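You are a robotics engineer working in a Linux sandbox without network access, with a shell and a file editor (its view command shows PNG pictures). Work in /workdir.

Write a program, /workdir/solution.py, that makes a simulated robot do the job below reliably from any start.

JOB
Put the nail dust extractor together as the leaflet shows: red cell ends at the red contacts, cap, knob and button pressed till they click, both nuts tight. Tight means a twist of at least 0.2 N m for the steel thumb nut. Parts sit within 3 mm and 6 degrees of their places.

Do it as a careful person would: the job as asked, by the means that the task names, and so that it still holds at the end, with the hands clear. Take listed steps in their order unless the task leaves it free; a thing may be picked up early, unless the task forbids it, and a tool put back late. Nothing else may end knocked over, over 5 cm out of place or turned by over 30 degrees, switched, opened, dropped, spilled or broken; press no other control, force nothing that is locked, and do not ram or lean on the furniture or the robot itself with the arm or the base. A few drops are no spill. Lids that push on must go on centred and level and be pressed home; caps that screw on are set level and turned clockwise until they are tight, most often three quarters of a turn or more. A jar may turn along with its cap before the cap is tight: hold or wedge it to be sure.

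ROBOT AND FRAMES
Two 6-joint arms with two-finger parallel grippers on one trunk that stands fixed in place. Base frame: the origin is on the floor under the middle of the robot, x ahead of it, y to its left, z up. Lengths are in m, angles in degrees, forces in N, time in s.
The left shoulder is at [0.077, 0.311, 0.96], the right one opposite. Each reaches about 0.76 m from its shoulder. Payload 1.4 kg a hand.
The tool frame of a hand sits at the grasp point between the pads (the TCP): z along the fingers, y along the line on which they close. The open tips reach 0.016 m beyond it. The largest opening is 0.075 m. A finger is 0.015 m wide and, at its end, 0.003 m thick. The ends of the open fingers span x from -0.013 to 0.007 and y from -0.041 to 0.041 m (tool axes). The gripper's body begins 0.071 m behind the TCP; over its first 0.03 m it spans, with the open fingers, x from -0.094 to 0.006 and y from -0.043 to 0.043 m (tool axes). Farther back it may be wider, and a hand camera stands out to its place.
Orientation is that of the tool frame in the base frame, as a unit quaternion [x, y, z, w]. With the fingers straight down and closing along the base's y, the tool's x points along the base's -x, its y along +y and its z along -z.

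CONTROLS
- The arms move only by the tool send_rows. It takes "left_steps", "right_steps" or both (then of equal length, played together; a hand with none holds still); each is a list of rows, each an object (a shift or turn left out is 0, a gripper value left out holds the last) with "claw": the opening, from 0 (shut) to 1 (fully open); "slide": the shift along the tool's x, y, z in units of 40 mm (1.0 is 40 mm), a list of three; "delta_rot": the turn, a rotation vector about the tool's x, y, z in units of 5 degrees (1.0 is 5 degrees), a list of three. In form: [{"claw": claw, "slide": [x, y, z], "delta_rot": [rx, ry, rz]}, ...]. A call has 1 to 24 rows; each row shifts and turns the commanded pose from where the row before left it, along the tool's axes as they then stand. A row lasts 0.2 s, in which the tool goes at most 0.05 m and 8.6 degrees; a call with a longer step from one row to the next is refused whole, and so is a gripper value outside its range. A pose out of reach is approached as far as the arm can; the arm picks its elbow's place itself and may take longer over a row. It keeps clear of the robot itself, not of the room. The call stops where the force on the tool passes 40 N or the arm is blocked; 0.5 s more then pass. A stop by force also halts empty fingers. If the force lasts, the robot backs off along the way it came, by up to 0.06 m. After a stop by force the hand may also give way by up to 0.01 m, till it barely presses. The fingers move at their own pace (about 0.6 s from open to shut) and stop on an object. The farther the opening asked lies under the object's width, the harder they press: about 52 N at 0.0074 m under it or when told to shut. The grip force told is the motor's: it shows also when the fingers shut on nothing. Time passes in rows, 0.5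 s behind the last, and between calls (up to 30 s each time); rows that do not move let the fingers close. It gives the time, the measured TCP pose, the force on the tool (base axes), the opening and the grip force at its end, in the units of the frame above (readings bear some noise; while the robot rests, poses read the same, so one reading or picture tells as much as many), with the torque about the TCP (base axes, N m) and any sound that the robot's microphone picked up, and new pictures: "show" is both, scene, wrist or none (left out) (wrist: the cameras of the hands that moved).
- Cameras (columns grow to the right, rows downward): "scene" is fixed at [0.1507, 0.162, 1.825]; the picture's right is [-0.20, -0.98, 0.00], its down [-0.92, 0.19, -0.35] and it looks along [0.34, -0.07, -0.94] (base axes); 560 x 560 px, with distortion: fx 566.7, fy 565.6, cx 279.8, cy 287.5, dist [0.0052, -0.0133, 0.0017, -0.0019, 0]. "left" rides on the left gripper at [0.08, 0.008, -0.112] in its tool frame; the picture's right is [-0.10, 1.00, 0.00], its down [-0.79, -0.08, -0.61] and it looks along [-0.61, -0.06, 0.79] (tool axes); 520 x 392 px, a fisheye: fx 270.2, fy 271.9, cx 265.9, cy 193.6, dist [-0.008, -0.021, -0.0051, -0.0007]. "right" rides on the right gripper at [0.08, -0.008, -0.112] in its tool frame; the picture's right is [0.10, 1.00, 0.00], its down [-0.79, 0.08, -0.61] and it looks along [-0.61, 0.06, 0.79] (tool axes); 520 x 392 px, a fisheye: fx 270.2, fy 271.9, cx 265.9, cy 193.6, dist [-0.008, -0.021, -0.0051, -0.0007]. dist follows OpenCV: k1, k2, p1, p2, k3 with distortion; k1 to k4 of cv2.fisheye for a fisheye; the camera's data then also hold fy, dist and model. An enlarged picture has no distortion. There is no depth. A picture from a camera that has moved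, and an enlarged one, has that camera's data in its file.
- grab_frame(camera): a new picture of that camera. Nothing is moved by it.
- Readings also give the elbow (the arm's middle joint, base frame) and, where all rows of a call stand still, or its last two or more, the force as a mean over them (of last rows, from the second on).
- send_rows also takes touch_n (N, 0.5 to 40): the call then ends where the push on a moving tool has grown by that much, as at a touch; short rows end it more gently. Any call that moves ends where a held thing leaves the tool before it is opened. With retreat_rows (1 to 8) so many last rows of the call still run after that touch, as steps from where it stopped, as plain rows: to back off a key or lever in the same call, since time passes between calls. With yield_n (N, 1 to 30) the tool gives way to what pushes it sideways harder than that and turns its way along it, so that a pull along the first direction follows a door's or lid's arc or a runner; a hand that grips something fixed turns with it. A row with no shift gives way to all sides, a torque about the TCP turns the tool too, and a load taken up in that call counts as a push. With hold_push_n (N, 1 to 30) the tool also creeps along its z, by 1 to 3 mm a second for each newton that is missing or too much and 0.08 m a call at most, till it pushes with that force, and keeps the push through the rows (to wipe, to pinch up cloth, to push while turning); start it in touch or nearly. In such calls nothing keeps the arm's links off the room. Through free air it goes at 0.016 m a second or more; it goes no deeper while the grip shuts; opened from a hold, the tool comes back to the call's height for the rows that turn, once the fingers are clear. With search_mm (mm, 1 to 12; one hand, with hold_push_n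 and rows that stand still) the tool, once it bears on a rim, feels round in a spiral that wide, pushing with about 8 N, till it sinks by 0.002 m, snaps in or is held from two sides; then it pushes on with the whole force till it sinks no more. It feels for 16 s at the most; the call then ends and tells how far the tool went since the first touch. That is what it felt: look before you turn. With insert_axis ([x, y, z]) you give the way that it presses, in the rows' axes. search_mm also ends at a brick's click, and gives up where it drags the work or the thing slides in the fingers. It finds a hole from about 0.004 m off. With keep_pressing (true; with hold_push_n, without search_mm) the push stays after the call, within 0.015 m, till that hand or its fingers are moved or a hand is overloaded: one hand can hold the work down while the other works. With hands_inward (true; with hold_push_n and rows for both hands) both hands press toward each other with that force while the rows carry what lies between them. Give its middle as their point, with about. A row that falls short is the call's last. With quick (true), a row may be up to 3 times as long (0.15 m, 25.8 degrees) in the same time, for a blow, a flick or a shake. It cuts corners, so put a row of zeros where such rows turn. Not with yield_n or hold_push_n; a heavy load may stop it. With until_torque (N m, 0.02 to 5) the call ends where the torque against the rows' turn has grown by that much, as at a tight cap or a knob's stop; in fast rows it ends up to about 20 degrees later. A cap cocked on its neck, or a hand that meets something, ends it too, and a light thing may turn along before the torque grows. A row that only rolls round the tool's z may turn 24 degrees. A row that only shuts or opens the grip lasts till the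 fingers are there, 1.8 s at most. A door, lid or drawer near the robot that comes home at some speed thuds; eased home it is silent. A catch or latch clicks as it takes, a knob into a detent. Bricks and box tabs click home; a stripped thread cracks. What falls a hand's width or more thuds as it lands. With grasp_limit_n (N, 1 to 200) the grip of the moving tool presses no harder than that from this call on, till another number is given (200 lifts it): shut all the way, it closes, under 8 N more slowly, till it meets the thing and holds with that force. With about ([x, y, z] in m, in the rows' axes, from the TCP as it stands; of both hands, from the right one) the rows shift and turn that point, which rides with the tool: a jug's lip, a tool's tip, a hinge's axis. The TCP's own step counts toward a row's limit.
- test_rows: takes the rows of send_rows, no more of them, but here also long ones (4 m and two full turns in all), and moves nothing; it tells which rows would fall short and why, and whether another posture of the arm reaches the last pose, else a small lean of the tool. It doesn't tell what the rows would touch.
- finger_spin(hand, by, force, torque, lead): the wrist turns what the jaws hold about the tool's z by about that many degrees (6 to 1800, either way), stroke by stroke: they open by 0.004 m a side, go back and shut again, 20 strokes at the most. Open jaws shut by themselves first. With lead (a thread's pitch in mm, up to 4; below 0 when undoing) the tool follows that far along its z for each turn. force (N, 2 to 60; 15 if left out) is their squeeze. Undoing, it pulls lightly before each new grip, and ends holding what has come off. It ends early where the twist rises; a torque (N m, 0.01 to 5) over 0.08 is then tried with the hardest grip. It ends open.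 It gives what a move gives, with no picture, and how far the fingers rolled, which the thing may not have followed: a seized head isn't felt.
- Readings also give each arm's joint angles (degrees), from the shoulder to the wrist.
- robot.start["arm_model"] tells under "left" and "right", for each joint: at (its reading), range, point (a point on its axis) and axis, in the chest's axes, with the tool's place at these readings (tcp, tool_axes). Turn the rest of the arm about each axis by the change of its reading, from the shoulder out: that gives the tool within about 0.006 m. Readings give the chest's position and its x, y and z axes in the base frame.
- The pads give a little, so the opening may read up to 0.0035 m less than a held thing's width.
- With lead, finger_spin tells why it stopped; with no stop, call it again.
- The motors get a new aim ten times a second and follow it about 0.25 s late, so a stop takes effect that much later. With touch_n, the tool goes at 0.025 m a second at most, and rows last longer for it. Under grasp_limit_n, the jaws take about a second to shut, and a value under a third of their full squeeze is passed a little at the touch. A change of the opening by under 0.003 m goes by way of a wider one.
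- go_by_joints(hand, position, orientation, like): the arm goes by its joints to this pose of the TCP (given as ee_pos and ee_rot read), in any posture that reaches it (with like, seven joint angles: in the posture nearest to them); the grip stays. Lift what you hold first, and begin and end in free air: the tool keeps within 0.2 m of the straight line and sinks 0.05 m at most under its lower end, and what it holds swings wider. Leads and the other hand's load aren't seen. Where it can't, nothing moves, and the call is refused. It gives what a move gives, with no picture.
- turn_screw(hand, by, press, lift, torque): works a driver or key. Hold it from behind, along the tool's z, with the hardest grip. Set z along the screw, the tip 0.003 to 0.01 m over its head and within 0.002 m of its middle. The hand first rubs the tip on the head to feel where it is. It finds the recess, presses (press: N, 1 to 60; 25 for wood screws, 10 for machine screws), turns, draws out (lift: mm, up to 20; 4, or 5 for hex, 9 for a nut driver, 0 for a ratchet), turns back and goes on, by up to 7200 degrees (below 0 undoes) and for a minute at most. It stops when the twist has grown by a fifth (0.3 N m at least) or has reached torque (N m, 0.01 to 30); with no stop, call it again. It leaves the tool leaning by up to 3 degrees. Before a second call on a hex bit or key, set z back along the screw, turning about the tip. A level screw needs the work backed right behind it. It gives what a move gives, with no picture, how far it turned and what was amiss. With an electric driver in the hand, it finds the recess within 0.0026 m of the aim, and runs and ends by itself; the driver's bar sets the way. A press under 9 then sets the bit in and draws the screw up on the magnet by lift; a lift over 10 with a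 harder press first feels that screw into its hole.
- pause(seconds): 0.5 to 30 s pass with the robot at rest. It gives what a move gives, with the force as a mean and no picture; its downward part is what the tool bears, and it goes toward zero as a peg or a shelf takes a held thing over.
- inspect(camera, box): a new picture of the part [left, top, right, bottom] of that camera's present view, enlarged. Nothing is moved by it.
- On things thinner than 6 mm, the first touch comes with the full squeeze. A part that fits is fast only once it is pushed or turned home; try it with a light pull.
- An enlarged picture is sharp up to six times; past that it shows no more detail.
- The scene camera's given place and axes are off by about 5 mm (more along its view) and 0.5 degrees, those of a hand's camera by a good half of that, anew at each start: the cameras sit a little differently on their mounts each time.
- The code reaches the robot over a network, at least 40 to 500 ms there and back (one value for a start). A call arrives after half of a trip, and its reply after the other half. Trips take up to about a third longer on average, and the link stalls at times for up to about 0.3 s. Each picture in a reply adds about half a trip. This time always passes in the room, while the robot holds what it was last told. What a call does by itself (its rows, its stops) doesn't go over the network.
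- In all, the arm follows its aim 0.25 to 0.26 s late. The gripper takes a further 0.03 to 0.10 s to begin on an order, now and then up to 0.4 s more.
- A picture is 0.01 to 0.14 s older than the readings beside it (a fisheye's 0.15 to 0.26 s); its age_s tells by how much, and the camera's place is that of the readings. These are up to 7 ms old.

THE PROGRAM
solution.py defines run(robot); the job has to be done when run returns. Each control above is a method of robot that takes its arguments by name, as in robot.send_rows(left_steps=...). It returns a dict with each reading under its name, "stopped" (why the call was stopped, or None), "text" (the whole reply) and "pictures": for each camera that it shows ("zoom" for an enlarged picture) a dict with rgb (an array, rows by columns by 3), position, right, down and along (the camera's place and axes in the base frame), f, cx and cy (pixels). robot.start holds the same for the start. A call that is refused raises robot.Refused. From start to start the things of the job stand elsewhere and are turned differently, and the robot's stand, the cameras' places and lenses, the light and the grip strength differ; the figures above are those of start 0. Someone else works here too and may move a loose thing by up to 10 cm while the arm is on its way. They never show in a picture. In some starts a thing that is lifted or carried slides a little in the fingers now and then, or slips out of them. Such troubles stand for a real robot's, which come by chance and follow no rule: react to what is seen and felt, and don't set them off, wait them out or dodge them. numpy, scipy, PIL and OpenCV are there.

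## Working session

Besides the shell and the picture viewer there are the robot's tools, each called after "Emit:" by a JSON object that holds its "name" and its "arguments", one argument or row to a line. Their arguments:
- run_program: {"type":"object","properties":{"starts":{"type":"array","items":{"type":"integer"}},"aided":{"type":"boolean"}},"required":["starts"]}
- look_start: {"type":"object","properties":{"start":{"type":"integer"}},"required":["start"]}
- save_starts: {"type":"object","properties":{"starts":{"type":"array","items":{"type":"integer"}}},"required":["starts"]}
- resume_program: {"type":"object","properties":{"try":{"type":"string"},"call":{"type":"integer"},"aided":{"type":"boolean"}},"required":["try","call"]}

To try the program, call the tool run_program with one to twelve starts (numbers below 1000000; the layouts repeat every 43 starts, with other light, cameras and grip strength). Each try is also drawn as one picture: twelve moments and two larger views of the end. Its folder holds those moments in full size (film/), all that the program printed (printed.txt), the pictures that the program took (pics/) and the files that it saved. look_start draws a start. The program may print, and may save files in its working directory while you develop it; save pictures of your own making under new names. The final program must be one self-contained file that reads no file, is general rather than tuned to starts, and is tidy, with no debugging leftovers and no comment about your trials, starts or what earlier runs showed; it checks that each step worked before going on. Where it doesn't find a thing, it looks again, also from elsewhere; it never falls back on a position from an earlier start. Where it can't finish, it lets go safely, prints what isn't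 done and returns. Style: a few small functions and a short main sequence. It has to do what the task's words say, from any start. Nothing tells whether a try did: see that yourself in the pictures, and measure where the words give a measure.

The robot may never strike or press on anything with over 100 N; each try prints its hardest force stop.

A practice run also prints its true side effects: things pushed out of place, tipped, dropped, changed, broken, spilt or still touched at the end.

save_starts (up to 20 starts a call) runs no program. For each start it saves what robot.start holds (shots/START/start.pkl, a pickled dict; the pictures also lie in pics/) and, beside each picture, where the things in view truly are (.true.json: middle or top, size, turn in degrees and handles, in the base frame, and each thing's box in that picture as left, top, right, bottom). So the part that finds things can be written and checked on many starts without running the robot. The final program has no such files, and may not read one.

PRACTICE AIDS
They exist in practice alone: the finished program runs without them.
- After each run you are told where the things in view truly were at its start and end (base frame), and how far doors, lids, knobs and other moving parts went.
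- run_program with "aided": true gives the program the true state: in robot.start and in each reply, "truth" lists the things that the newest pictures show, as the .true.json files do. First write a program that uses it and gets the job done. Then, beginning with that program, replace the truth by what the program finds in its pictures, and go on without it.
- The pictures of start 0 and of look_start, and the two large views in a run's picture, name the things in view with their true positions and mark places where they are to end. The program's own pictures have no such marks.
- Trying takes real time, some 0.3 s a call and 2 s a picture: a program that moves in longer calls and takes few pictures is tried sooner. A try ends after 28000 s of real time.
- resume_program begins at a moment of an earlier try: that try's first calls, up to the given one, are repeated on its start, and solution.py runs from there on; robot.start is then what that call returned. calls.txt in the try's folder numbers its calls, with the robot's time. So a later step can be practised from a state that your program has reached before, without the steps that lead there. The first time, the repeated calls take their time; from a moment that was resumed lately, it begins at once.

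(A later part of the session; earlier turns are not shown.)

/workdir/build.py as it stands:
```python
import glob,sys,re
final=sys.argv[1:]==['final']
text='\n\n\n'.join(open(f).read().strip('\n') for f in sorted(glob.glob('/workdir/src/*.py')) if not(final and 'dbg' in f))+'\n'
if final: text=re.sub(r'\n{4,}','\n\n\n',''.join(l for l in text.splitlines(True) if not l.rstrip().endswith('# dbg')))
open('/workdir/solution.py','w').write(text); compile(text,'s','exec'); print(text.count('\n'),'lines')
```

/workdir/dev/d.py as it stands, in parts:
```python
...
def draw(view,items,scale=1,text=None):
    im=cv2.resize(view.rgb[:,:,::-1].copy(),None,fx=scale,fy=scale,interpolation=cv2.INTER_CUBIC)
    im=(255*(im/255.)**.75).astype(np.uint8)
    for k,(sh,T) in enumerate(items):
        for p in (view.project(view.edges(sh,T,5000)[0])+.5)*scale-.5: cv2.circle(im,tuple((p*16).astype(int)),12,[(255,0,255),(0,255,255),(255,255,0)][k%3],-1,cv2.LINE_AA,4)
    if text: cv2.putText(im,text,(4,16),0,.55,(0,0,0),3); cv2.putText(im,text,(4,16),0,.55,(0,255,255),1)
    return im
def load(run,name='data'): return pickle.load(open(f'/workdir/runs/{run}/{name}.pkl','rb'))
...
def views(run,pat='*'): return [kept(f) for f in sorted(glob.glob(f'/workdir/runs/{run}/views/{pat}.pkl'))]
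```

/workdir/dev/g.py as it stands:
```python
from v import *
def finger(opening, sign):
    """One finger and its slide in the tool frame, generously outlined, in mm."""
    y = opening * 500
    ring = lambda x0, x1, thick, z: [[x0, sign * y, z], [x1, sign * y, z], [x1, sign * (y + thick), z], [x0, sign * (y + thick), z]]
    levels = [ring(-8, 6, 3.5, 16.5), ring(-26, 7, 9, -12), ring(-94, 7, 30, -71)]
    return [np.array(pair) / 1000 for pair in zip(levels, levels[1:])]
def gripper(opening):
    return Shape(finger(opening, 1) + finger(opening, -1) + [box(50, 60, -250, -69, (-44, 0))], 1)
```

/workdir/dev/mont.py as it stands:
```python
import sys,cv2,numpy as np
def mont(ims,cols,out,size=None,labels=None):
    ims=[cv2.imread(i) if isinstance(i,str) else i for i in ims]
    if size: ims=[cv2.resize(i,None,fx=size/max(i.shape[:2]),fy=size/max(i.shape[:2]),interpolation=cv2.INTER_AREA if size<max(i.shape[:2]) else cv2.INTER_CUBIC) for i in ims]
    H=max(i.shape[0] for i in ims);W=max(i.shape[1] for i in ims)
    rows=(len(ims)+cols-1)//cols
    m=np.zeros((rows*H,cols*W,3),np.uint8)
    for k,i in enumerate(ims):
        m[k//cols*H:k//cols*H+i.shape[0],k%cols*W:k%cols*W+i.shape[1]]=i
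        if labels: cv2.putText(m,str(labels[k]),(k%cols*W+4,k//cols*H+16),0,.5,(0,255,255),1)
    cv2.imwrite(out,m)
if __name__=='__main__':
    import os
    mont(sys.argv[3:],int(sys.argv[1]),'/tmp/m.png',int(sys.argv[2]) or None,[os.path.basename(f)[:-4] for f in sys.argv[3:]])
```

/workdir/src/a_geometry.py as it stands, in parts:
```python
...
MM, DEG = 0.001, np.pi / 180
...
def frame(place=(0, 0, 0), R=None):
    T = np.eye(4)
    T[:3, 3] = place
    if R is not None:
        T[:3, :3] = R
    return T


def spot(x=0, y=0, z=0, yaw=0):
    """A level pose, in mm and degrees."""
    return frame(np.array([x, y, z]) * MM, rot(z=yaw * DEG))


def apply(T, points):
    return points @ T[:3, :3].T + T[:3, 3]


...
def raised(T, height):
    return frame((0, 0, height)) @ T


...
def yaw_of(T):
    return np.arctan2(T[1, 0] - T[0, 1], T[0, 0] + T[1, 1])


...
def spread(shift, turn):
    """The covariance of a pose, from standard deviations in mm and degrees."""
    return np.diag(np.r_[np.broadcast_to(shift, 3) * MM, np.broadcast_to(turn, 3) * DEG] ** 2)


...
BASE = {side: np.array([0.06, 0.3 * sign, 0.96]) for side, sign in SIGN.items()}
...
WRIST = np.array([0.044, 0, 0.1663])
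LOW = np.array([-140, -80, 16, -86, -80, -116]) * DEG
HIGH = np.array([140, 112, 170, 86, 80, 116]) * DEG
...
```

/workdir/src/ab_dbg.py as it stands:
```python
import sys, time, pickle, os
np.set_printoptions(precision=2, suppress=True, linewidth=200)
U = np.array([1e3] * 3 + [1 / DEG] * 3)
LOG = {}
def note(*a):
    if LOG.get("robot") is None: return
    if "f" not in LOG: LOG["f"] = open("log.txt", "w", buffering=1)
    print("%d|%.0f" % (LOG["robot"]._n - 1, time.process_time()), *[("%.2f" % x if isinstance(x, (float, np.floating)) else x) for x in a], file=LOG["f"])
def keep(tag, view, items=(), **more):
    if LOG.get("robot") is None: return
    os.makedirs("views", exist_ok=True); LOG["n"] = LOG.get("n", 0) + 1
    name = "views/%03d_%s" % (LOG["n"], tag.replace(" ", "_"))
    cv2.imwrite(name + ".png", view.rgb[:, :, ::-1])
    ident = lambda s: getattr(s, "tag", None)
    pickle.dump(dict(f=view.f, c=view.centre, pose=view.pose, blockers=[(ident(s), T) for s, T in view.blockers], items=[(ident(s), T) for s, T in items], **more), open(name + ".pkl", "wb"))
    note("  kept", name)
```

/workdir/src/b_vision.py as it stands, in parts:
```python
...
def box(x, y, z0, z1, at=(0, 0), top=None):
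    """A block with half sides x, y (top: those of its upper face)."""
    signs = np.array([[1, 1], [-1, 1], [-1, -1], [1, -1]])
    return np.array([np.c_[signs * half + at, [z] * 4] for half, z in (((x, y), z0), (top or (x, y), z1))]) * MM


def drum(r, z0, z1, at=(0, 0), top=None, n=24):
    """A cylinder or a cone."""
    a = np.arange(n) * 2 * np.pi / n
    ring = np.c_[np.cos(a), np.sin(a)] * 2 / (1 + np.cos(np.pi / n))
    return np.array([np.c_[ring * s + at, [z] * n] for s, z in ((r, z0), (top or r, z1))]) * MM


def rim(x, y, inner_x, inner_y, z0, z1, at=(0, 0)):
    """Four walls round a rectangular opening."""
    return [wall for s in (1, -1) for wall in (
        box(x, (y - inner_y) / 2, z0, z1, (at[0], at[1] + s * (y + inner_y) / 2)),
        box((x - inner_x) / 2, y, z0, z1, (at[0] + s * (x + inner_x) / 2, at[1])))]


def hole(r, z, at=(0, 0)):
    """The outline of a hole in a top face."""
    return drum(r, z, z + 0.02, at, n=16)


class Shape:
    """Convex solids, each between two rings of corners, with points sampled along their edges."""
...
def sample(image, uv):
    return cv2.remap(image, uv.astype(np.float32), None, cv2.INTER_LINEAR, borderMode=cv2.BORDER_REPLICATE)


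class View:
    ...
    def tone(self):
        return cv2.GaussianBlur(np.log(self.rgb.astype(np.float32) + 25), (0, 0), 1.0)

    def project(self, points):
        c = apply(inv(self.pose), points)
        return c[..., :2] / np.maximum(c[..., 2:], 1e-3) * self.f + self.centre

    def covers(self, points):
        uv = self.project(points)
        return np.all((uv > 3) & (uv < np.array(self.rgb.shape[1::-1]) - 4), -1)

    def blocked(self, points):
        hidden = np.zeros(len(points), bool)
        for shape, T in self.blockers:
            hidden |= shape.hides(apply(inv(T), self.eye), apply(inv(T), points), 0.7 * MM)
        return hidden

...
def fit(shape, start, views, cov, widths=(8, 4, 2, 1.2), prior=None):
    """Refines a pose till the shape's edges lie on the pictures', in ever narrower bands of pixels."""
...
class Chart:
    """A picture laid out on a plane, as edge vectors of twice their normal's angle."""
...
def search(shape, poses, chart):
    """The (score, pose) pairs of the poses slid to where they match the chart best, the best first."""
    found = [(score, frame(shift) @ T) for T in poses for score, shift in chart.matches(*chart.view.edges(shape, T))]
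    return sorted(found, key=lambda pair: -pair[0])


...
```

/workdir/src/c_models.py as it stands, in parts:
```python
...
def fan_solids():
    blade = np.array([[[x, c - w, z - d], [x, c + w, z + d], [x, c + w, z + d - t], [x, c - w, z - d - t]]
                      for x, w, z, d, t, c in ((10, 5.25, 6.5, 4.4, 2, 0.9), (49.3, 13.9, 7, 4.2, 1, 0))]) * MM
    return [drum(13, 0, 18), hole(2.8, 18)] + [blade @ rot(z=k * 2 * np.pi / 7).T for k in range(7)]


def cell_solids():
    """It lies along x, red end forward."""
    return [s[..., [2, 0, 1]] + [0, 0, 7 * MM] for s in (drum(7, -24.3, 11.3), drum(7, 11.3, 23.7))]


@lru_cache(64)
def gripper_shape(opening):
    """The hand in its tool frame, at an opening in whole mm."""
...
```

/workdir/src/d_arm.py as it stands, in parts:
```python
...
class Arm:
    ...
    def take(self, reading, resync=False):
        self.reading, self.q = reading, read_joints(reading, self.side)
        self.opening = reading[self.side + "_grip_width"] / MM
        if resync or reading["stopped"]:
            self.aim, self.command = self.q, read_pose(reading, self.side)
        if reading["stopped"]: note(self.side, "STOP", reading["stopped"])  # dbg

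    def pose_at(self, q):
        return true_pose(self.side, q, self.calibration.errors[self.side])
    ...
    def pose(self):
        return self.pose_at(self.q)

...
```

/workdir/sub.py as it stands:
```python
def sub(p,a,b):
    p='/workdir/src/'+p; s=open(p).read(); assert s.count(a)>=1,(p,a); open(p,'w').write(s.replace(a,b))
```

```bash
cd /workdir; cat sub.py; python - <<'E'
from sub import sub
sub('d_arm.py','''        if reading["stopped"]: note(self.side, "STOP", reading["stopped"])  # dbg
''','''        if reading["stopped"]: note(self.side, "STOP", reading["stopped"])  # dbg
        trace(self, reading)  # dbg
''')
open('src/ab_dbg.py','a').write('''def trace(arm, r):
    if LOG.get("robot") is None: return
    if "t" not in LOG: LOG["t"] = open("trace.pkl", "wb")
    pickle.dump(dict(n=LOG["robot"]._n - 1, side=arm.side, aim=arm.aim, q=arm.q, lag=arm.lag.copy(), r={k: v for k, v in r.items() if k not in ("pictures", "truth")}), LOG["t"]); LOG["t"].flush()
''')
open('dev/d.py','a').write('''def traces(run):
    f=open(f'/workdir/runs/{run}/trace.pkl','rb'); out=[]
    while True:
        try: out.append(pickle.load(f))
        except EOFError: return out
''')
E
python build.py
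```

```text
def sub(p,a,b):
    p='/workdir/src/'+p; s=open(p).read(); assert s.count(a)>=1,(p,a); open(p,'w').write(s.replace(a,b))
790 lines
```

Emit:
{"name": "run_program", "arguments": {
  "starts": [5,12],
  "aided": true
}}

```text
start 5: the program ran to its end; ended at 244 s after 113 calls; force stops 0; side effects: none; picture: runs/011_start5/film.png
truly, at the start (base frame, m): extractor housing middle [0.513, 0.02, 0.798], turned -90.0 degrees; fan motor middle [0.319, 0.26, 0.763], turned 95.0 degrees; fan wheel middle [0.457, 0.415, 0.754], turned 21.0 degrees; battery cell middle [0.45, -0.195, 0.753], turned -90.0 degrees; battery cell middle [0.381, -0.247, 0.753], turned -56.0 degrees; wrist rest middle [0.353, -0.355, 0.766], turned 42.0 degrees; filter frame middle [0.576, 0.233, 0.756], turned -90.0 degrees; pleated filter middle [0.608, 0.441, 0.752], turned -54.0 degrees; pleated filter middle [0.535, -0.358, 0.754], turned -40.0 degrees; copper grille middle [0.582, -0.164, 0.758], turned 8.0 degrees; rubber washer middle [0.327, -0.099, 0.744], turned -164.0 degrees; rubber washer middle [0.662, 0.095, 0.748], turned 26.0 degrees; yellow fan cap middle [0.45, 0.128, 0.752], turned -97.0 degrees; speed knob middle [0.384, 0.134, 0.754], turned 156.0 degrees; power button middle [0.336, 0.146, 0.747], turned -155.0 degrees; steel thumb nut middle [0.435, -0.105, 0.752], turned 150.0 degrees
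truly, at the end (base frame, m): extractor housing middle [0.513, 0.02, 0.798], turned -90.0 degrees; fan motor middle [0.319, 0.26, 0.763], turned 95.0 degrees; fan wheel middle [0.457, 0.415, 0.754], turned 21.0 degrees; battery cell middle [0.45, -0.195, 0.753], turned -90.0 degrees; battery cell middle [0.381, -0.247, 0.753], turned -56.0 degrees; wrist rest middle [0.353, -0.355, 0.766], turned 42.0 degrees; filter frame middle [0.576, 0.233, 0.756], turned -90.0 degrees; pleated filter middle [0.608, 0.441, 0.752], turned -54.0 degrees; pleated filter middle [0.535, -0.358, 0.754], turned -40.0 degrees; copper grille middle [0.582, -0.164, 0.758], turned 8.0 degrees; rubber washer middle [0.327, -0.099, 0.744], turned -164.0 degrees; rubber washer middle [0.662, 0.095, 0.748], turned 26.0 degrees; yellow fan cap middle [0.45, 0.128, 0.752], turned -97.0 degrees; speed knob middle [0.384, 0.134, 0.754], turned 156.0 degrees; power button middle [0.336, 0.146, 0.747], turned -155.0 degrees; steel thumb nut middle [0.435, -0.105, 0.752], turned 150.0 degrees

start 12: the program ran to its end; ended at 230 s after 102 calls; force stops 0; side effects: none; picture: runs/011_start12/film.png
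truly, at the start (base frame, m): extractor housing middle [0.563, 0.12, 0.798], turned -90.0 degrees; fan motor middle [0.539, 0.578, 0.763], turned 78.0 degrees; fan wheel middle [0.449, 0.439, 0.755], turned -43.0 degrees; battery cell middle [0.5, -0.095, 0.753], turned -90.0 degrees; battery cell middle [0.432, -0.144, 0.753], turned -98.0 degrees; wrist rest middle [0.482, -0.243, 0.767], turned -6.0 degrees; filter frame middle [0.626, 0.333, 0.756], turned -90.0 degrees; pleated filter middle [0.69, 0.542, 0.751], turned -120.0 degrees; pleated filter middle [0.639, -0.268, 0.754], turned 108.0 degrees; copper grille middle [0.621, -0.072, 0.758], turned -168.0 degrees; rubber washer middle [0.385, 0.282, 0.744], turned -161.0 degrees; rubber washer middle [0.44, 0.323, 0.75], turned -173.0 degrees; yellow fan cap middle [0.518, 0.288, 0.752], turned 90.0 degrees; speed knob middle [0.494, 0.24, 0.754], turned -114.0 degrees; power button middle [0.38, 0.076, 0.747], turned -45.0 degrees; steel thumb nut middle [0.484, -0.031, 0.752], turned 166.0 degrees
truly, at the end (base frame, m): extractor housing middle [0.563, 0.12, 0.798], turned -90.0 degrees; fan motor middle [0.539, 0.578, 0.763], turned 78.0 degrees; fan wheel middle [0.449, 0.439, 0.755], turned -43.0 degrees; battery cell middle [0.5, -0.095, 0.753], turned -90.0 degrees; battery cell middle [0.432, -0.144, 0.753], turned -98.0 degrees; wrist rest middle [0.482, -0.243, 0.767], turned -6.0 degrees; filter frame middle [0.626, 0.333, 0.756], turned -90.0 degrees; pleated filter middle [0.69, 0.542, 0.751], turned -120.0 degrees; pleated filter middle [0.639, -0.268, 0.754], turned 108.0 degrees; copper grille middle [0.621, -0.072, 0.758], turned -168.0 degrees; rubber washer middle [0.385, 0.282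, 0.744], turned -161.0 degrees; rubber washer middle [0.44, 0.323, 0.75], turned -173.0 degrees; yellow fan cap middle [0.518, 0.288, 0.752], turned 90.0 degrees; speed knob middle [0.494, 0.24, 0.754], turned -114.0 degrees; power button middle [0.38, 0.076, 0.747], turned -45.0 degrees; steel thumb nut middle [0.484, -0.031, 0.752], turned 166.0 degrees
```

```bash
cd /workdir/dev; python - <<'E'
from d import *
tr=traces('011_start5')
print(tr[12]['r']['text'][:1500])
for t in tr:
    if t['side']=='left':
        x=t['r']['text'].split('\n')[0][:110]
        print(t['n'],'%.1f'%t['r']['time_s'],(t['aim']-t['q'])/DEG,(t['q']/DEG).round(),t['r']['left_contact_force'],x[:60])
E
```

```text
time_s: 23.3
left_ee_pos: [0.4768, 0.0684, 0.94]
left_ee_rot: [0.414, 0.904, -0.047, 0.094]
left_contact_force: [-8.7, 4.5, -3.1]
left_moment: [0.04, -0.08, 0.04]
left_grip_width: 0.0
left_grasp_force: 43.6
left_joint angles: [29.3, 50.7, 0.0, 39.9, 78.1, 85.5, -19.5]
left_elbow: [0.2561, 0.1897, 1.127]
right_ee_pos: [0.2769, -0.3615, 0.9883]
right_ee_rot: [0.136, 0.991, 0.0, 0.006]
right_contact_force: [5.0, -1.8, 1.4]
right_moment: [-0.05, -0.1, -0.08]
right_grip_width: 0.0749
right_grasp_force: 0.1
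right_joint angles: [-15.8, -1.3, 0.0, 103.8, 76.7, 89.9, -0.3]
right_elbow: [0.074, -0.3039, 1.2241]
left joints allow a turn about the tool's z of: [100.0, -140.0]
chest position: [0.0001, -0.0001, 0.96]
chest axes: [[1.0, 0.0, 0.0], [0.0, 1.0, 0.0], [0.0, 0.0, 1.0]]
0 0.0 [0. 0. 0. 0. 0. 0.] [-31.  16.  89.  75.   1.  31.] [0.2, 0.7, -0.6] time_s: 0.0
1 1.3 [-46.88  16.9  -14.97  -1.72  -0.61  28.81] [ 16.  -1. 104.  77.   1.   2.] [6.3, 1.1, 2.4] time_s: 1.3
4 5.3 [-35.9   -6.01   8.21  -0.7   -0.97  32.99] [ 52.   4.  96.  78.   1. -34.] [-3.0, -5.9, -4.7] time_s: 5.3
7 9.0 [ 69.13  -0.57   0.24   1.     0.15 -66.48] [-17.   6.  95.  79.  -0.  30.] [0.5, -0.5, -0.4] time_s: 9.0
10 11.9 [ 0.1  -0.28 -0.08  1.05  0.13  0.63] [-18.   6.  95.  79.  -0.  32.] [-0.1, 0.1, -0.8] time_s: 11.9
11 14.8 [ 0.08 -0.01 -0.13 -0.26 -0.22 -0.13] [ -0.  -6. 117.  60.   0.   0.] [2.4, -0.3, 1.8] time_s: 14.8
13 16.2 [ 0.08 -0.01 -0.13 -0.26 -0.23 -0.19] [ -0.  -6. 117.  60.   0.   0.] [1.5, 0.6, 0.1] time_s: 16.2
14 20.5 [ 0.01  0.5  -0.42  0.15  0.66  0.07] [-32.  45.  44.  75.  -1.   1.] [-3.2, 1.9, -2.3] time_s: 20.5
16 23.3 [-0.13  0.55 -0.19  0.1  -0.17 -0.09] [-29.  51.  40.  78.  -4. -20.] [-8.7, 4.5, -3.1] time_s: 23.3
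18 28.7 [-0.03  1.36  0.16 -0.51  0.4   0.76] [-41.  48.  49.  71.  22.  57.] [0.2, -0.3, 2.4] time_s: 28.7
20 32.3 [-0.02  0.99 -0.76  0.83 -0.04 -0.06] [-34.  54.  36.  79.   7.  23.] [-9.1, 6.4, -4.2] time_s: 32.3
22 35.6 [ 0.   -0.69 -0.06 -0.11 -0.06  0.03] [-43.  26.  74.  80.   1.   2.] [2.2, -2.9, -0.4] time_s: 35.6
24 39.1 [-0.   -0.24 -0.64 -0.04 -0.59 -0.71] [-14.  24.  85.  76.   2.   2.] [1.0, -0.1, 0.4] time_s: 39.1
26 41.9 [-0.03  0.79 -0.93  0.18 -0.04  0.27] [-9. 33. 67. 64.  1.  1.] [-6.0, 1.9, -2.4] time_s: 41.9
28 45.2 [-0.01  0.28  0.29 -0.15 -0.64 -0.42] [14. 37. 59. 66.  2.  2.] [0.8, -0.5, 1.1] time_s: 45.2
30 48.0 [-0.04 -0.88 -0.13  0.16 -0.25  0.38] [22. 30. 77. 78.  1.  1.] [3.7, 0.5, -0.1] time_s: 48.0
32 53.7 [-0.06  2.46 -1.03  0.55  0.3   0.14] [-33.  63.  27.  69.   1.   6.] [-4.2, 1.9, 0.9] time_s: 53.7
33 55.1 [-0.09  0.98 -2.61  1.79  0.3   0.16] [-33.  64.  27.  68.   1.   6.] [4.9, -4.2, 0.7] time_s: 55.1
34 57.8 [ 0.03  1.24 -3.35  2.74 -0.01 -0.01] [-33.  64.  28.  67.   1.   6.] [-0.8, 0.0, -0.8] time_s: 57.8
35 60.4 [ 0.06 -1.37  2.71 -1.42 -0.17 -0.07] [-33.  67.  21.  72.   2.   6.] [1.7, -1.8, 0.5] time_s: 60.4
36 63.0 [-0.05  0.2  -0.49  0.51  0.07  0.07] [-33.  65.  25.  70.   2.   6.] [1.1, -0.4, -0.8] time_s: 63.0
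37 65.7 [ 0.05  0.21 -1.01 -0.13 -0.02  0.  ] [-33.  65.  25.  70.   2.   6.] [-1.2, 2.2, -0.7] time_s: 65.7
38 68.3 [-0.07  0.75 -0.88  0.49 -0.17 -0.01] [-33.  64.  25.  70.   2.   6.] [3.3, -2.4, 0.8] time_s: 68.3
39 71.0 [-0.   -0.81  1.01 -0.79  0.01  0.05] [-33.  66.  23.  71.   2.   6.] [4.6, -2.9, 0.2] time_s: 71.0
40 73.6 [-0.02  0.83 -2.2   1.29  0.01 -0.03] [-33.  64.  26.  69.   1.   6.] [-1.0, 0.4, -0.3] time_s: 73.6
42 78.6 [ 0.14 -1.13 -0.03 -0.79  0.29  0.46] [-32.  47.  59.  74.   9.  56.] [8.1, -5.8, 1.4] time_s: 78.6
43 81.2 [-0.03 -0.6   0.18 -0.99  0.04 -0.01] [-32.  46.  59.  74.  10.  57.] [0.2, 0.7, -1.2] time_s: 81.2
44 83.9 [ 0.05 -0.49 -0.04 -1.04 -0.04 -0.02] [-32.  46.  59.  74.  10.  57.] [1.1, -1.3, -0.1] time_s: 83.9
45 86.5 [-0.08 -0.47 -0.03 -0.28 -0.02  0.01] [-32.  46.  59.  74.  10.  57.] [3.1, -2.9, 0.4] time_s: 86.5
46 89.1 [-0.   -0.45 -0.06 -0.02 -0.03 -0.05] [-32.  46.  59.  73.  10.  57.] [4.5, -3.3, 0.3] time_s: 89.1
47 91.8 [ 0.06 -0.39 -0.1  -0.25 -0.08  0.03] [-32.  46.  59.  74.  10.  57.] [6.0, -4.1, 1.2] time_s: 91.8
48 94.4 [ 0.11 -0.52  0.18  0.19 -0.    0.02] [-32.  46.  59.  73.  10.  57.] [-0.9, 0.3, -1.0] time_s: 94.4
49 97.0 [-0.   -0.36 -0.06  0.04 -0.13 -0.01] [-32.  46.  59.  73.   9.  57.] [2.4, -2.2, -0.2] time_s: 97.0
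51 100.7 [ 0.07  2.38 -0.87  1.04 -0.11 -0.45] [-29.  58.  34.  71.   6.  33.] [-0.3, 0.4, 1.6] time_s: 100.7
52 103.6 [ 0.    1.58 -0.14  0.56  0.14  0.23] [-29.  59.  33.  71.   6.  32.] [-7.0, 3.5, -0.3] time_s: 103.6
53 106.2 [ 0.04  1.86 -1.19  0.13  0.16  0.01] [-29.  58.  34.  72.   6.  32.] [-1.0, -0.3, 1.0] time_s: 106.2
54 108.9 [-0.02  1.37 -1.26  1.02  0.01  0.04] [-29.  59.  34.  71.   6.  32.] [2.9, -2.2, 1.9] time_s: 108.9
55 111.5 [ 0.02  0.56 -2.78  1.3   0.16 -0.02] [-29.  60.  35.  71.   6.  32.] [-2.3, 1.3, -1.3] time_s: 111.5
56 114.3 [ 0.05 -0.49 -1.    0.37 -0.05 -0.02] [-29.  61.  34.  72.   6.  32.] [1.5, -1.2, -0.2] time_s: 114.3
57 116.9 [-0.03 -0.92  0.83 -0.91  0.   -0.02] [-29.  61.  32.  73.   6.  32.] [4.7, -2.2, 1.0] time_s: 116.9
58 119.6 [-0.05 -0.42 -0.28 -0.31 -0.19  0.02] [-29.  61.  33.  72.   7.  32.] [5.6, -2.4, 0.7] time_s: 119.6
60 125.3 [ 0.27 -1.36  0.87  1.12 -1.   -0.51] [ 16.  -4. 109.  80.   1.   1.] [5.9, -0.2, 0.8] time_s: 125.3
61 126.4 [ 0.   -0.23 -0.21  0.12  0.1   0.14] [ 15.  -4. 109.  79.   1.   1.] [1.4, 0.1, -0.3] time_s: 126.4
```

```bash
cd /workdir/dev; python - <<'E'
from d import *
import os
print(os.listdir('../shots/0'),os.listdir('../shots/0/pics'))
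for s in range(20):
    th={}
    for f in glob.glob(f'../shots/{s}/pics/*.true.json'):
        j=json.load(open(f)); j=j if isinstance(j,list) else j.get('things',j)
        for t in j: th[(t['name'],tuple(t.get('middle',t.get('top'))))]=t
    if s==0: print(list(th.values())[:2])
    h=[t for t in th.values() if 'housing' in t['name']][0]; c=np.array(h['middle'][:2])
    D=lambda p,side:norm(np.array(p[:2])-BASE[side][:2])
    far=sorted([(min(D(t['middle'],'left'),D(t['middle'],'right')),t['name'][-6:]) for t in th.values() if 'middle' in t and any(k in t['name'] for k in ('fan','cell','rest','filter','grille','washer','knob','button','nut'))])[::-1][:3]
    near=sorted([(t['middle'][0],t['name'][-6:]) for t in th.values() if 'middle' in t and any(k in t['name'] for k in ('fan','cell','rest','filter','grille','washer','knob','button','nut'))])[:2]
    print(s,c*100,'seat L %.2f R %.2f'%(D(c+[.045,0],'left'),D(c+[.045,0],'right')),'studs R %.2f %.2f'%(D(c+[.045,.074],'right'),D(c+[.045,-.074],'right')),' '.join('%s %.2f'%(n,d) for d,n in far),'|',' '.join('%s %.2f'%(n,d) for d,n in near))
E
```

```text
['start.pkl', 'pics'] ['000_scene.png', '000_left.json', '000_left.png', '000_scene.json', '000_scene.true.json', '000_right.true.json', '000_right.png', '000_left.true.json', '000_right.json']Traceback (most recent call last):
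  File "<stdin>", line 8, in <module>
TypeError: 'NoneType' object is not iterable
```

```bash
cd /workdir/dev; head -c 600 ../shots/0/pics/000_scene.true.json; echo; python - <<'E'
from d import *
import os
for s in range(20):
    th={}
    for f in glob.glob(f'../shots/{s}/pics/*.true.json'):
        j=json.load(open(f)); j=j if isinstance(j,list) else j.get('things',[])
        for t in j: th[(t['name'],tuple(t.get('middle') or t.get('top') or [0]))]=t
    h=[t for t in th.values() if 'housing' in t['name']][0]; c=np.array(h['middle'][:2])
    D=lambda p,side:norm(np.array(p[:2])-BASE[side][:2])
    P=[t for t in th.values() if t.get('middle') and any(k in t['name'] for k in ('fan','cell','rest','filter','grille','washer','knob','button','nut'))]
    far=sorted([(min(D(t['middle'],'left'),D(t['middle'],'right')),t['name'][-6:]) for t in P])[::-1][:3]
    near=sorted([(t['middle'][0],t['name'][-6:]) for t in P])[:2]
    print(s,(c*100).round(),'seat L %.2f R %.2f'%(D(c+[.045,0],'left'),D(c+[.045,0],'right')),'studs R %.2f %.2f'%(D(c+[.045,.074],'right'),D(c+[.045,-.074],'right')),' '.join('%s %.2f'%(n,d) for d,n in far),'|',' '.join('%s %.2f'%(n,d) for d,n in near))
E
```

```text
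{"time_s": 0.0, "things": [{"name": "extractor housing", "centre": [0.563, 0.02, 0.798], "size": [0.168, 0.23, 0.104], "yaw": -90.0, "tilt": 0, "foot_top_z": [0.746, 0.85], "box": [255, 205, 361, 334]}, {"name": "fan motor", "centre": [0.507, 0.464, 0.763], "size": [0.038, 0.038, 0.046], "yaw": 16.0, "tilt": 0, "foot_top_z": [0.74, 0.786], "box": [77, 327, 104, 355]}, {"name": "fan wheel", "centre": [0.481, 0.273, 0.755], "size": [0.1, 0.102, 0.018], "yaw": -85.0, "tilt": 0, "foot_top_z": [0.746, 0.764], "box": [164, 308, 216, 359]}, {"name": "battery cell", "centre": [0.5, -0.195, 0.753], "siTraceback (most recent call last):
  File "<stdin>", line 8, in <module>
KeyError: 'middle'
```

```bash
cd /workdir/dev; cat > lay.py <<'E'
from d import *
JOB=('fan','cell','rest','filter','grille','washer','knob','button','nut')
def layout(s):
    th={}
    for f in glob.glob(f'/workdir/shots/{s}/pics/*.true.json'):
        for t in json.load(open(f))['things']: th[(t['name'],tuple(t.get('centre') or [0]))]=t
    return [t for t in th.values() if 'housing' in t['name']][0],[t for t in th.values() if t.get('centre') and any(k in t['name'] for k in JOB)]
if __name__=='__main__':
  for s in range(20):
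    h,P=layout(s); c=np.array(h['centre'][:2])
    D=lambda p,side:norm(np.array(p[:2])-BASE[side][:2])
    far=sorted([(min(D(t['centre'],'left'),D(t['centre'],'right')),t['name'][-6:]) for t in P])[::-1][:3]
    near=sorted([(t['centre'][0],t['name'][-6:]) for t in P])[:2]
    print(s,(c*100).round(),'seat L %.2f R %.2f'%(D(c+[.045,0],'left'),D(c+[.045,0],'right')),'studs R %.2f %.2f'%(D(c+[.045,.074],'right'),D(c+[.045,-.074],'right')),' '.join('%s %.2f'%(n,d) for d,n in far),'|',' '.join('%s %.2f'%(n,d) for d,n in near))
E
python lay.py
```

```text
0 [56.  2.] seat L 0.62 R 0.63 studs R 0.67 0.60 filter 0.61 filter 0.60 grille 0.58 | washer 0.37 washer 0.38
1 [47. -2.] seat L 0.56 R 0.54 studs R 0.58 0.50 filter 0.59 filter 0.55 washer 0.49 | button 0.25 y cell 0.31
2 [41.  7.] seat L 0.46 R 0.54 studs R 0.60 0.50 filter 0.51 grille 0.44  frame 0.42 | y cell 0.20  motor 0.24
3 [53. -6.] seat L 0.63 R 0.57 studs R 0.60 0.54 filter 0.60  motor 0.57  frame 0.55 | y cell 0.31 button 0.34
4 [41. -8.] seat L 0.55 R 0.45 studs R 0.49 0.42  frame 0.45 grille 0.42 filter 0.41 | washer 0.22 y cell 0.23
5 [51.  2.] seat L 0.57 R 0.59 studs R 0.64 0.56 washer 0.64 filter 0.57 grille 0.54 |  motor 0.32 washer 0.33
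6 [46.  7.] seat L 0.50 R 0.58 studs R 0.63 0.54 filter 0.55 grille 0.49  frame 0.47 | y cell 0.27 button 0.28
7 [47.  3.] seat L 0.53 R 0.56 studs R 0.61 0.52 filter 0.54 grille 0.50  frame 0.48 | washer 0.27 washer 0.28
8 [46.  7.] seat L 0.50 R 0.58 studs R 0.63 0.54 filter 0.55 grille 0.51 filter 0.50 | washer 0.27  motor 0.28
9 [41. -3.] seat L 0.52 R 0.48 studs R 0.53 0.44 filter 0.46 filter 0.45  frame 0.43 | washer 0.26 washer 0.28
10 [36.  2.] seat L 0.45 R 0.47 studs R 0.53 0.43 filter 0.42 grille 0.38  frame 0.37 | button 0.18  wheel 0.20
11 [37.  7.] seat L 0.42 R 0.51 studs R 0.57 0.46 filter 0.55 filter 0.50 grille 0.49 | y cell 0.27 washer 0.28
12 [56. 12.] seat L 0.58 R 0.69 studs R 0.74 0.65 filter 0.67 grille 0.61 filter 0.58 | button 0.38 washer 0.39
13 [41. -3.] seat L 0.52 R 0.48 studs R 0.53 0.44 filter 0.50 filter 0.44  frame 0.43 |  motor 0.23 y cell 0.24
14 [46.  7.] seat L 0.50 R 0.58 studs R 0.63 0.54 filter 0.55 grille 0.49 filter 0.48 | washer 0.26 button 0.28
15 [52. -0.] seat L 0.59 R 0.58 studs R 0.63 0.55 t rest 0.62 filter 0.57  frame 0.53 |  motor 0.33 button 0.33
16 [41. -3.] seat L 0.52 R 0.48 studs R 0.53 0.44 filter 0.43  frame 0.43 an cap 0.43 | y cell 0.24 washer 0.25
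17 [52.  3.] seat L 0.58 R 0.61 studs R 0.65 0.57 filter 0.62 grille 0.53  frame 0.52 | washer 0.32 washer 0.36
18 [43. -7.] seat L 0.56 R 0.47 studs R 0.51 0.44 filter 0.49  frame 0.46 grille 0.43 | y cell 0.23 washer 0.24
19 [41.  2.] seat L 0.49 R 0.51 studs R 0.56 0.47 grille 0.46  frame 0.42 filter 0.42 | washer 0.23 y cell 0.23
```

```bash
cd /workdir
cat dev/m3.py | cut -c1-260 | head -40; cd dev; python - <<'E'
from d import *
for run in ('010_start0','010_start16'):
    V=views(run,'*survey'); print(len(V),[v['view'].rgb.shape for v in V][:2],[round(v['view'].f) for v in V])
mont([draw(k['view'],[],1,k['name']) for k in views('010_start0','*survey')],5,'/tmp/m.png',390)
E
```

```text
from dbg import *
from g import *
import sys
def search(sh,T,view,radius,yaws):
    top=sh.points[:,2].max(); size=np.linalg.norm(sh.points[:,:2],axis=1).max(); cell=max(.0007,size/45)
    c=T[:3,3]+[0,0,top*.7]; h=int((size+top)/cell); r=int(radius/cell)
    F=edge_field(*plan_view(view,c,h+r,cell)); best=(-1,None)
    for y in yaws:
        Ty=frame(T[:3,3],rot(z=y*DEG)@T[:3,:3])
        S=cv2.matchTemplate(F,stencil(sh,Ty,view.pose[:3,3],c,h,cell),cv2.TM_CCORR)
        _,s,_,(i,j)=cv2.minMaxLoc(S)
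        if s>best[0]: best=s,frame(Ty[:3,3]+[(i-r)*cell,(j-r)*cell,0],Ty[:3,:3])
    return best
def G_(p): return type('P',(),p)
def motor(p):
    g=G_(p); return [box(19,19,0,g.h),drum(g.rd,g.h,g.hd),drum(g.rs,g.hd,g.ht-.8),drum(g.rs,g.ht-.8,g.ht,top=g.rs-.8)]
def capm(r):
    def f(p):
        g=G_(p); return [drum(r,0,g.h1),drum(r,g.h1,g.h,top=g.rt)]
    return f
def ring(r,n=24):
    def f(p):
        g=G_(p); return [drum(r,0,g.h,n=n),drum(g.ri,g.h,g.h+.02)]
    return f
def cell(p):
    g=G_(p); return [s[...,[2,0,1]]+[0,0,.007] for s in (drum(7,-g.l,g.m),drum(7,g.m,g.l),drum(1,g.l,g.l+1))]
def rest(p):
    g=G_(p); return [box(48,g.w,0,g.h),box(g.a,g.b,g.h,g.h1),box(g.a,g.b,g.h1,42,top=(g.a-g.c,g.b-g.c))]
def filt(p):
    g=G_(p); return [w for s in (1,-1) for w in (box(g.t/2,59.5,0,g.h,(s*(g.w-g.t/2),0)),box(g.w,g.t/2,0,g.h,(0,s*(59.5-g.t/2))))]+[box(g.w-1,58,0,g.h-4)][:0]
def fram(p):
    g=G_(p); S=[box(g.bl,g.bw,g.zs,g.hb),box(g.bl,g.bw,0,g.zs)][:1]
    for s in (1,-1):
        S+=[box(70,(84-g.yi)/2,0,g.h,(0,s*(84+g.yi)/2)),box((70-g.xi)/2,g.yi,0,g.h,(s*(70+g.xi)/2,0)),drum(g.rh,g.h,g.h+.02,(0,s*74))]
    return S+[box(g.sw,g.yi,0,g.zs,(k*g.sp,0)) for k in np.arange(6)-2.5]
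def gril(p):
    g=G_(p); S=[box(g.fw,g.fl,g.h,g.hf)]
    for s in (1,-1):
        S+=[box(70,(84-g.yi)/2,0,g.h,(0,s*(84+g.yi)/2)),box((70-g.xi)/2,g.yi,0,g.h,(s*(70+g.xi)/2,0)),drum(g.rh,g.h,g.h+.02,(0,s*74))]
    return S+[box(g.sw,g.yi,g.zs,g.h,(k*g.sp,0)) for k in np.arange(11)-5]
10 [(520, 520, 3), (520, 520, 3)] [385, 385, 449, 449, 439, 388, 384, 448, 444, 384]
9 [(520, 520, 3), (520, 520, 3)] [389, 444, 397, 389, 392, 392, 448, 449, 388]
```

View /tmp/m.png

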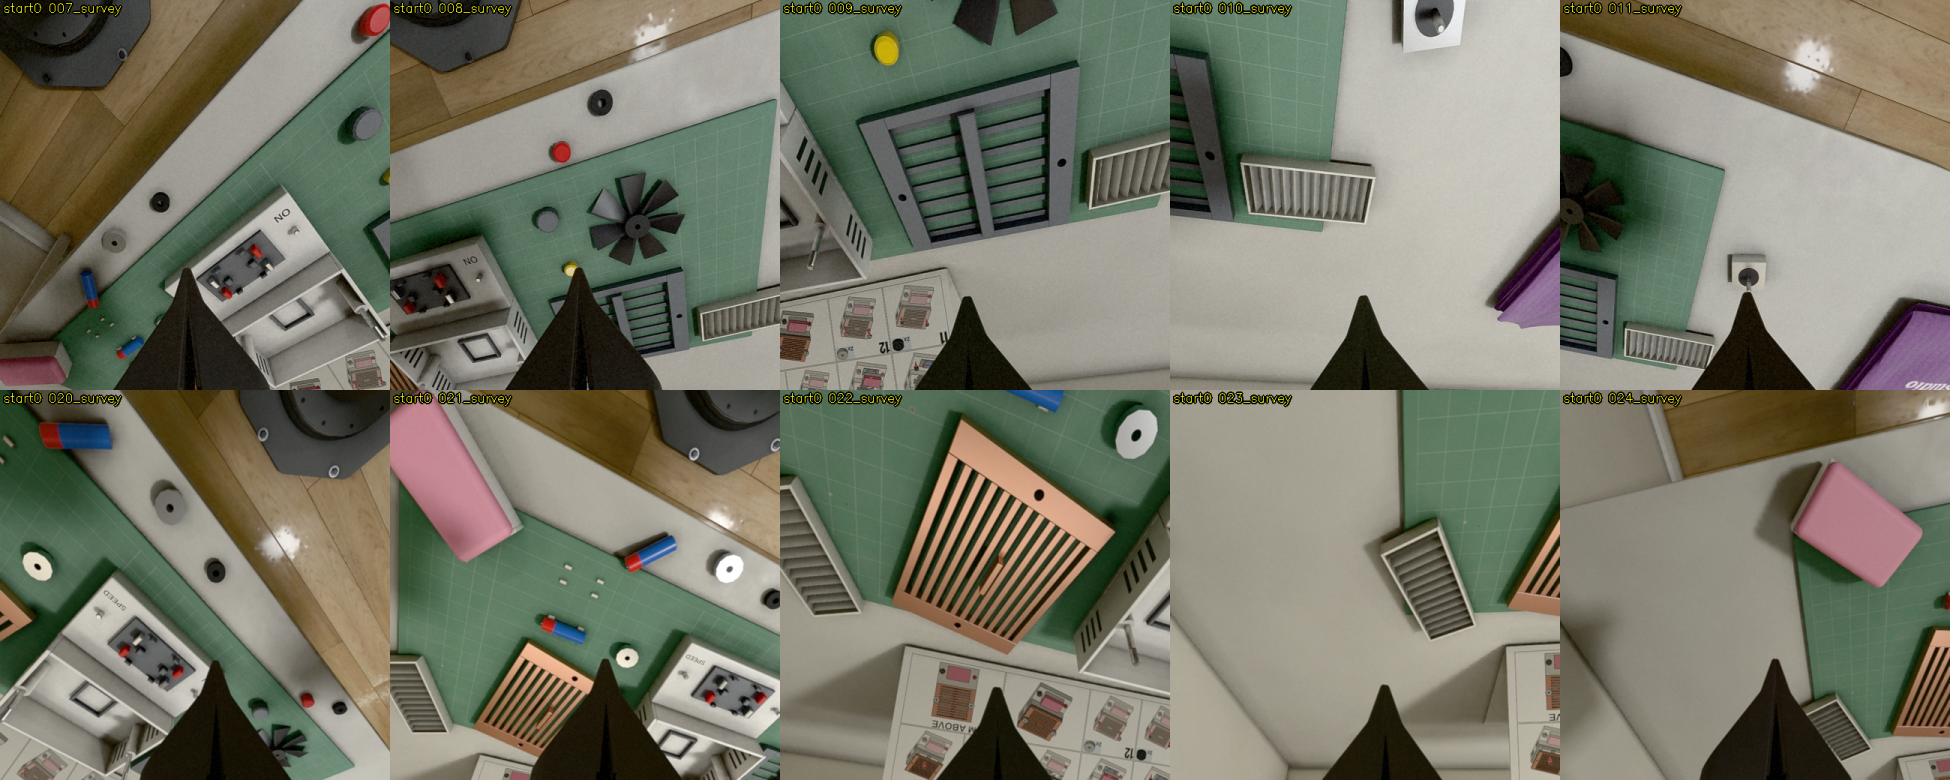

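```bash
cd /workdir; python - <<'E'
from sub import sub
s=open('src/c_models.py').read()
s=s.replace('''@lru_cache(64)
def gripper_shape''','''def knob_solids(r, height):
    return [drum(r, 0, height - 2.1), drum(r, height - 2.1, height, top=r - 2.1)]


def rest_solids():
    a = np.arange(16) // 4 * np.pi / 2 + np.arange(16) % 4 * np.pi / 6
    corners = np.repeat([[22, 42], [-22, 42], [-22, -42], [22, -42]], 4, axis=0)
    rings = [np.c_[corners + r * np.c_[np.cos(a), np.sin(a)], [z] * 16] * MM
             for r, z in ((5.9, 29.7), (5.9, 36), (5.1, 39), (3, 41.2), (0.6, 42))]
    return [box(28, 48, 0, 29.7)] + [np.array(pair) for pair in zip(rings, rings[1:])]


def frame_solids():
    return [*rim(70, 84, 61.3, 63.5, 0, 11.7), box(61, 6.5, 0, 19), *(hole(3.7, 11.7, (0, y)) for y in (74, -74)),
            *(box(2.4, 63.5, 0, 3, (17.4 * k, 0)) for k in range(-3, 4))]


def grille_solids():
    return [*rim(70, 84, 62.4, 63.6, 0, 12.5), box(69, 83, 0, 12.3), box(2.8, 17.4, 12.3, 25),
            *(hole(3.7, 12.5, (0, y)) for y in (74, -74))]


@lru_cache(64)
def gripper_shape''')
s+='''

@dataclass(eq=False)
class Kind:
    """A sort of part. Its origin is under its middle; lengths are in mm."""
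    name: str
    shape: Shape
    symmetry: int  # in how many ways it may be turned; 24 stands for round
    face: float  # the height of its plainest outline
    paint: list  # points on its top, each with its colour as the logarithm of its share of white

    @cached_property
    def turns(self):
        return [spot(yaw=360 * k / self.symmetry) for k in range(self.symmetry)]


def ring_of(r, z, colour):
    return [((r * np.cos(a), r * np.sin(a), z), colour) for a in np.arange(6) * np.pi / 3]


BLACK, GREY, WHITE = (-1.2, -1.2, -1.2), (-0.4, -0.4, -0.3), (0, 0, 0)
YELLOW, RED, BLUE, PINK, COPPER, SLATE = [(0, 0, 0)] * 6
MOTOR = Kind("motor", Shape([box(19, 19, 0, 16.8), drum(12, 16.8, 18.7), drum(2.43, 18.7, 45.6, n=16)]), 4, 16.8,
             ring_of(8, 18.7, BLACK) + ring_of(16, 16.8, WHITE))
FAN = Kind("fan", Shape(fan_solids()), 7, 7, ring_of(8, 18, BLACK))
CAP = Kind("cap", Shape(knob_solids(8, 12), MM), 24, 10, ring_of(3, 12, YELLOW))
CELL = Kind("cell", Shape(cell_solids(), MM), 1, 7, [((x, 0, 14), BLUE if x < 11 else RED) for x in (-16, -8, 0, 16, 19)])
KNOB = Kind("knob", Shape(knob_solids(11.8, 17), MM), 24, 15, ring_of(6, 17, GREY) + ring_of(1, 17, GREY))
BUTTON = Kind("button", Shape(knob_solids(8.5, 14), MM), 24, 12, ring_of(3, 14, RED))
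REST = Kind("wrist rest", Shape(rest_solids()), 2, 36, ring_of(18, 42, PINK))
FRAME = Kind("frame", Shape(frame_solids()), 2, 11.7, [((x, y, 11.7), SLATE) for x in (-50, 25, 50) for y in (-74, 74)])
FILTER = Kind("filter", Shape([*rim(59.5, 27, 57.1, 24.6, 0, 15.4), box(58, 26, 0, 11)]), 2, 15.4, ring_of(18, 12, GREY))
GRILLE = Kind("grille", Shape(grille_solids()), 2, 12.5, [((x, y, 12.5), COPPER) for x in (-50, 25, 50) for y in (-74, 74)])
WASHER = Kind("washer", Shape([drum(9.5, 0, 8), hole(3.4, 8)], MM), 24, 8, ring_of(6.5, 8, BLACK))
NUT = Kind("nut", Shape([drum(10.5, 0, 4), drum(12.9, 4, 13), hole(3.07, 13)], MM), 24, 13, ring_of(8, 13, WHITE))
KINDS = [FRAME, GRILLE, REST, FAN, FILTER, MOTOR, CELL, CAP, BUTTON, KNOB, NUT, WASHER]
for k in KINDS: k.shape.tag = k.name  # dbg
'''
open('src/c_models.py','w').write(s)
sub('a_geometry.py','LOW = np.array([-140, -80, 16,','LOW = np.array([-140, -80, 30,')
E
python build.py; cd dev; cat > tr.py <<'E'
from d import *
NAMES={'fan motor':MOTOR,'fan wheel':FAN,'battery cell':CELL,'wrist rest':REST,'filter frame':FRAME,'pleated filter':FILTER,'copper grille':GRILLE,'rubber washer':WASHER,'yellow fan cap':CAP,'speed knob':KNOB,'power button':BUTTON,'steel thumb nut':NUT}
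def truth(run):
    from lay import layout
    h,P=layout(int(run.split('start')[1])%43)
    return h,[(NAMES[t['name']],t) for t in P if t['name'] in NAMES]
E
python - <<'E'
from tr import *
import collections
out=collections.defaultdict(list); ims=[]
for s in (0,2,4,5,10,12,16,17):
    run='010_start%d'%s; h,P=truth(run)
    for v in views(run,'*survey'):
        view=v['view']; shift=v['housing'][:2,3]-h['centre'][:2]
        white=np.percentile(view.tone.reshape(-1,3),[50,75,90],axis=0)
        for k,t in P:
            T=frame((*(t['centre'][:2]+shift),t['foot_top_z'][0]))
            pts=apply(T,np.array([[1,1,0],[-1,1,0],[1,-1,0],[-1,-1,0],[0,0,0]])*k.shape.radius*.7)
            if not view.covers(pts).all() or view.blocked(pts).any() or len([o for o in out[k.name] if o[0]==s])>=2: continue
            n=1 if k.symmetry==24 else int(360/k.symmetry/(6 if k.shape.radius<.05 else 3))
            poses=[T@spot(yaw=y) for y in np.arange(n)*360/k.symmetry/n]
            f=search(k.shape,poses,Chart(view,raised(T,k.face*MM),k.shape.radius*1.5+.025,max(MM,k.shape.radius/45)))
            if not f: continue
            F=fit(k.shape,f[0][1],[view],spread([5,5,3],[2,2,5]),(3,2,1.2))
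            c=sample(view.tone,view.project(apply(F.pose,np.array([p for p,_ in k.paint])*MM))[None])[0]
            out[k.name].append((s,F.support,(F.pose[:3,3]-T[:3,3])*1e3,np.median(c[:3],0),np.median(c[-2:],0),white[2],((yaw_of(F.pose)/DEG-t['yaw'])%(360/k.symmetry))))
for n,o in out.items():
    A=lambda i:np.array([x[i] for x in o])
    print(n,len(o),'sup',np.percentile(A(1),[0,25,50,100]),'off',np.median(A(2),0),A(2).std(0),'\n    col',np.median(A(3),0),A(3).mean(1).std().round(2),(A(3)-A(3).mean(1,keepdims=True)).std(0),np.median(A(4),0),'white',np.median(A(5),0),A(5).mean(1).std().round(2),'rel',(A(3)-A(5)).mean(1).std().round(2))
E
```

```text
849 lines
cell 16 sup [0.38 0.62 0.63 0.69] off [-1.16 -1.86  1.89] [8.54 8.74 1.59] 
    col [4.13 4.61 5.05] 0.34 [0.24 0.05 0.23] [5.29 3.92 3.71] white [5.3  5.21 5.11] 0.09 rel 0.32
wrist rest 10 sup [0.36 0.54 0.56 0.66] off [-3.34 -1.51  4.21] [19.11  9.41  4.63] 
    col [5.28 4.92 4.92] 0.24 [0.15 0.13 0.03] [5.25 4.86 4.89] white [5.28 5.17 5.09] 0.09 rel 0.24
washer 16 sup [0.24 0.6  0.63 0.76] off [-2.35  0.78 -0.17] [8.18 7.82 1.8 ] 
    col [4.04 3.96 3.9 ] 0.38 [0.07 0.02 0.08] [4.02 3.95 3.88] white [5.31 5.25 5.18] 0.15 rel 0.31
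knob 15 sup [0.24 0.57 0.62 0.68] off [-1.19  0.58 -2.79] [5.2  7.51 2.27] 
    col [4.75 4.8  4.74] 0.31 [0.05 0.05 0.04] [4.77 4.77 4.75] white [5.33 5.25 5.22] 0.11 rel 0.27
button 14 sup [0.27 0.64 0.66 0.77] off [-1.55  1.28  0.13] [5.03 3.67 1.55] 
    col [5.31 3.92 3.81] 0.29 [0.38 0.19 0.21] [5.32 3.91 3.8 ] white [5.35 5.29 5.23] 0.11 rel 0.35
fan 8 sup [0.61 0.62 0.65 0.71] off [-2.86  2.93  0.34] [2.85 2.45 2.3 ] 
    col [4.27 4.19 4.16] 0.32 [0.04 0.01 0.04] [4.19 4.1  4.08] white [5.47 5.42 5.38] 0.11 rel 0.29
frame 8 sup [0.44 0.55 0.56 0.64] off [-2.61  2.4  -0.97] [28.81  1.51  0.6 ] 
    col [4.86 4.83 4.82] 0.12 [0.02 0.01 0.02] [4.85 4.83 4.83] white [5.35 5.31 5.23] 0.11 rel 0.01
cap 15 sup [0.14 0.65 0.67 0.77] off [-2.3   1.81 -0.8 ] [7.27 5.65 0.77] 
    col [5.51 5.37 4.25] 0.36 [0.24 0.18 0.42] [5.5  5.38 4.3 ] white [5.35 5.31 5.22] 0.1 rel 0.33
filter 16 sup [0.38 0.68 0.7  0.73] off [-2.06  1.46  0.86] [15.33  9.71  1.93] 
    col [4.84 4.78 4.67] 0.31 [0.05 0.01 0.06] [4.8  4.76 4.69] white [5.39 5.35 5.29] 0.15 rel 0.22
motor 11 sup [0.27 0.6  0.65 0.72] off [-3.9   1.46  1.04] [ 5.55 12.78  1.21] 
    col [4.53 4.42 4.46] 0.43 [0.05 0.03 0.05] [5.23 5.21 5.13] white [5.35 5.31 5.22] 0.12 rel 0.42
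nut 15 sup [0.2  0.61 0.68 0.77] off [-0.13 -0.62 -0.05] [9.5  4.45 1.99] 
    col [5.51 5.47 5.39] 0.36 [0.08 0.06 0.06] [5.5  5.43 5.38] white [5.33 5.23 5.15] 0.11 rel 0.4
grille 7 sup [0.64 0.68 0.69 0.72] off [ 0.36 -3.49 -1.14] [34.47  0.86  1.68] 
    col [5.41 5.08 4.92] 0.28 [0.05 0.01 0.05] [5.4  5.04 4.81] white [5.35 5.24 5.13] 0.12 rel 0.21
```

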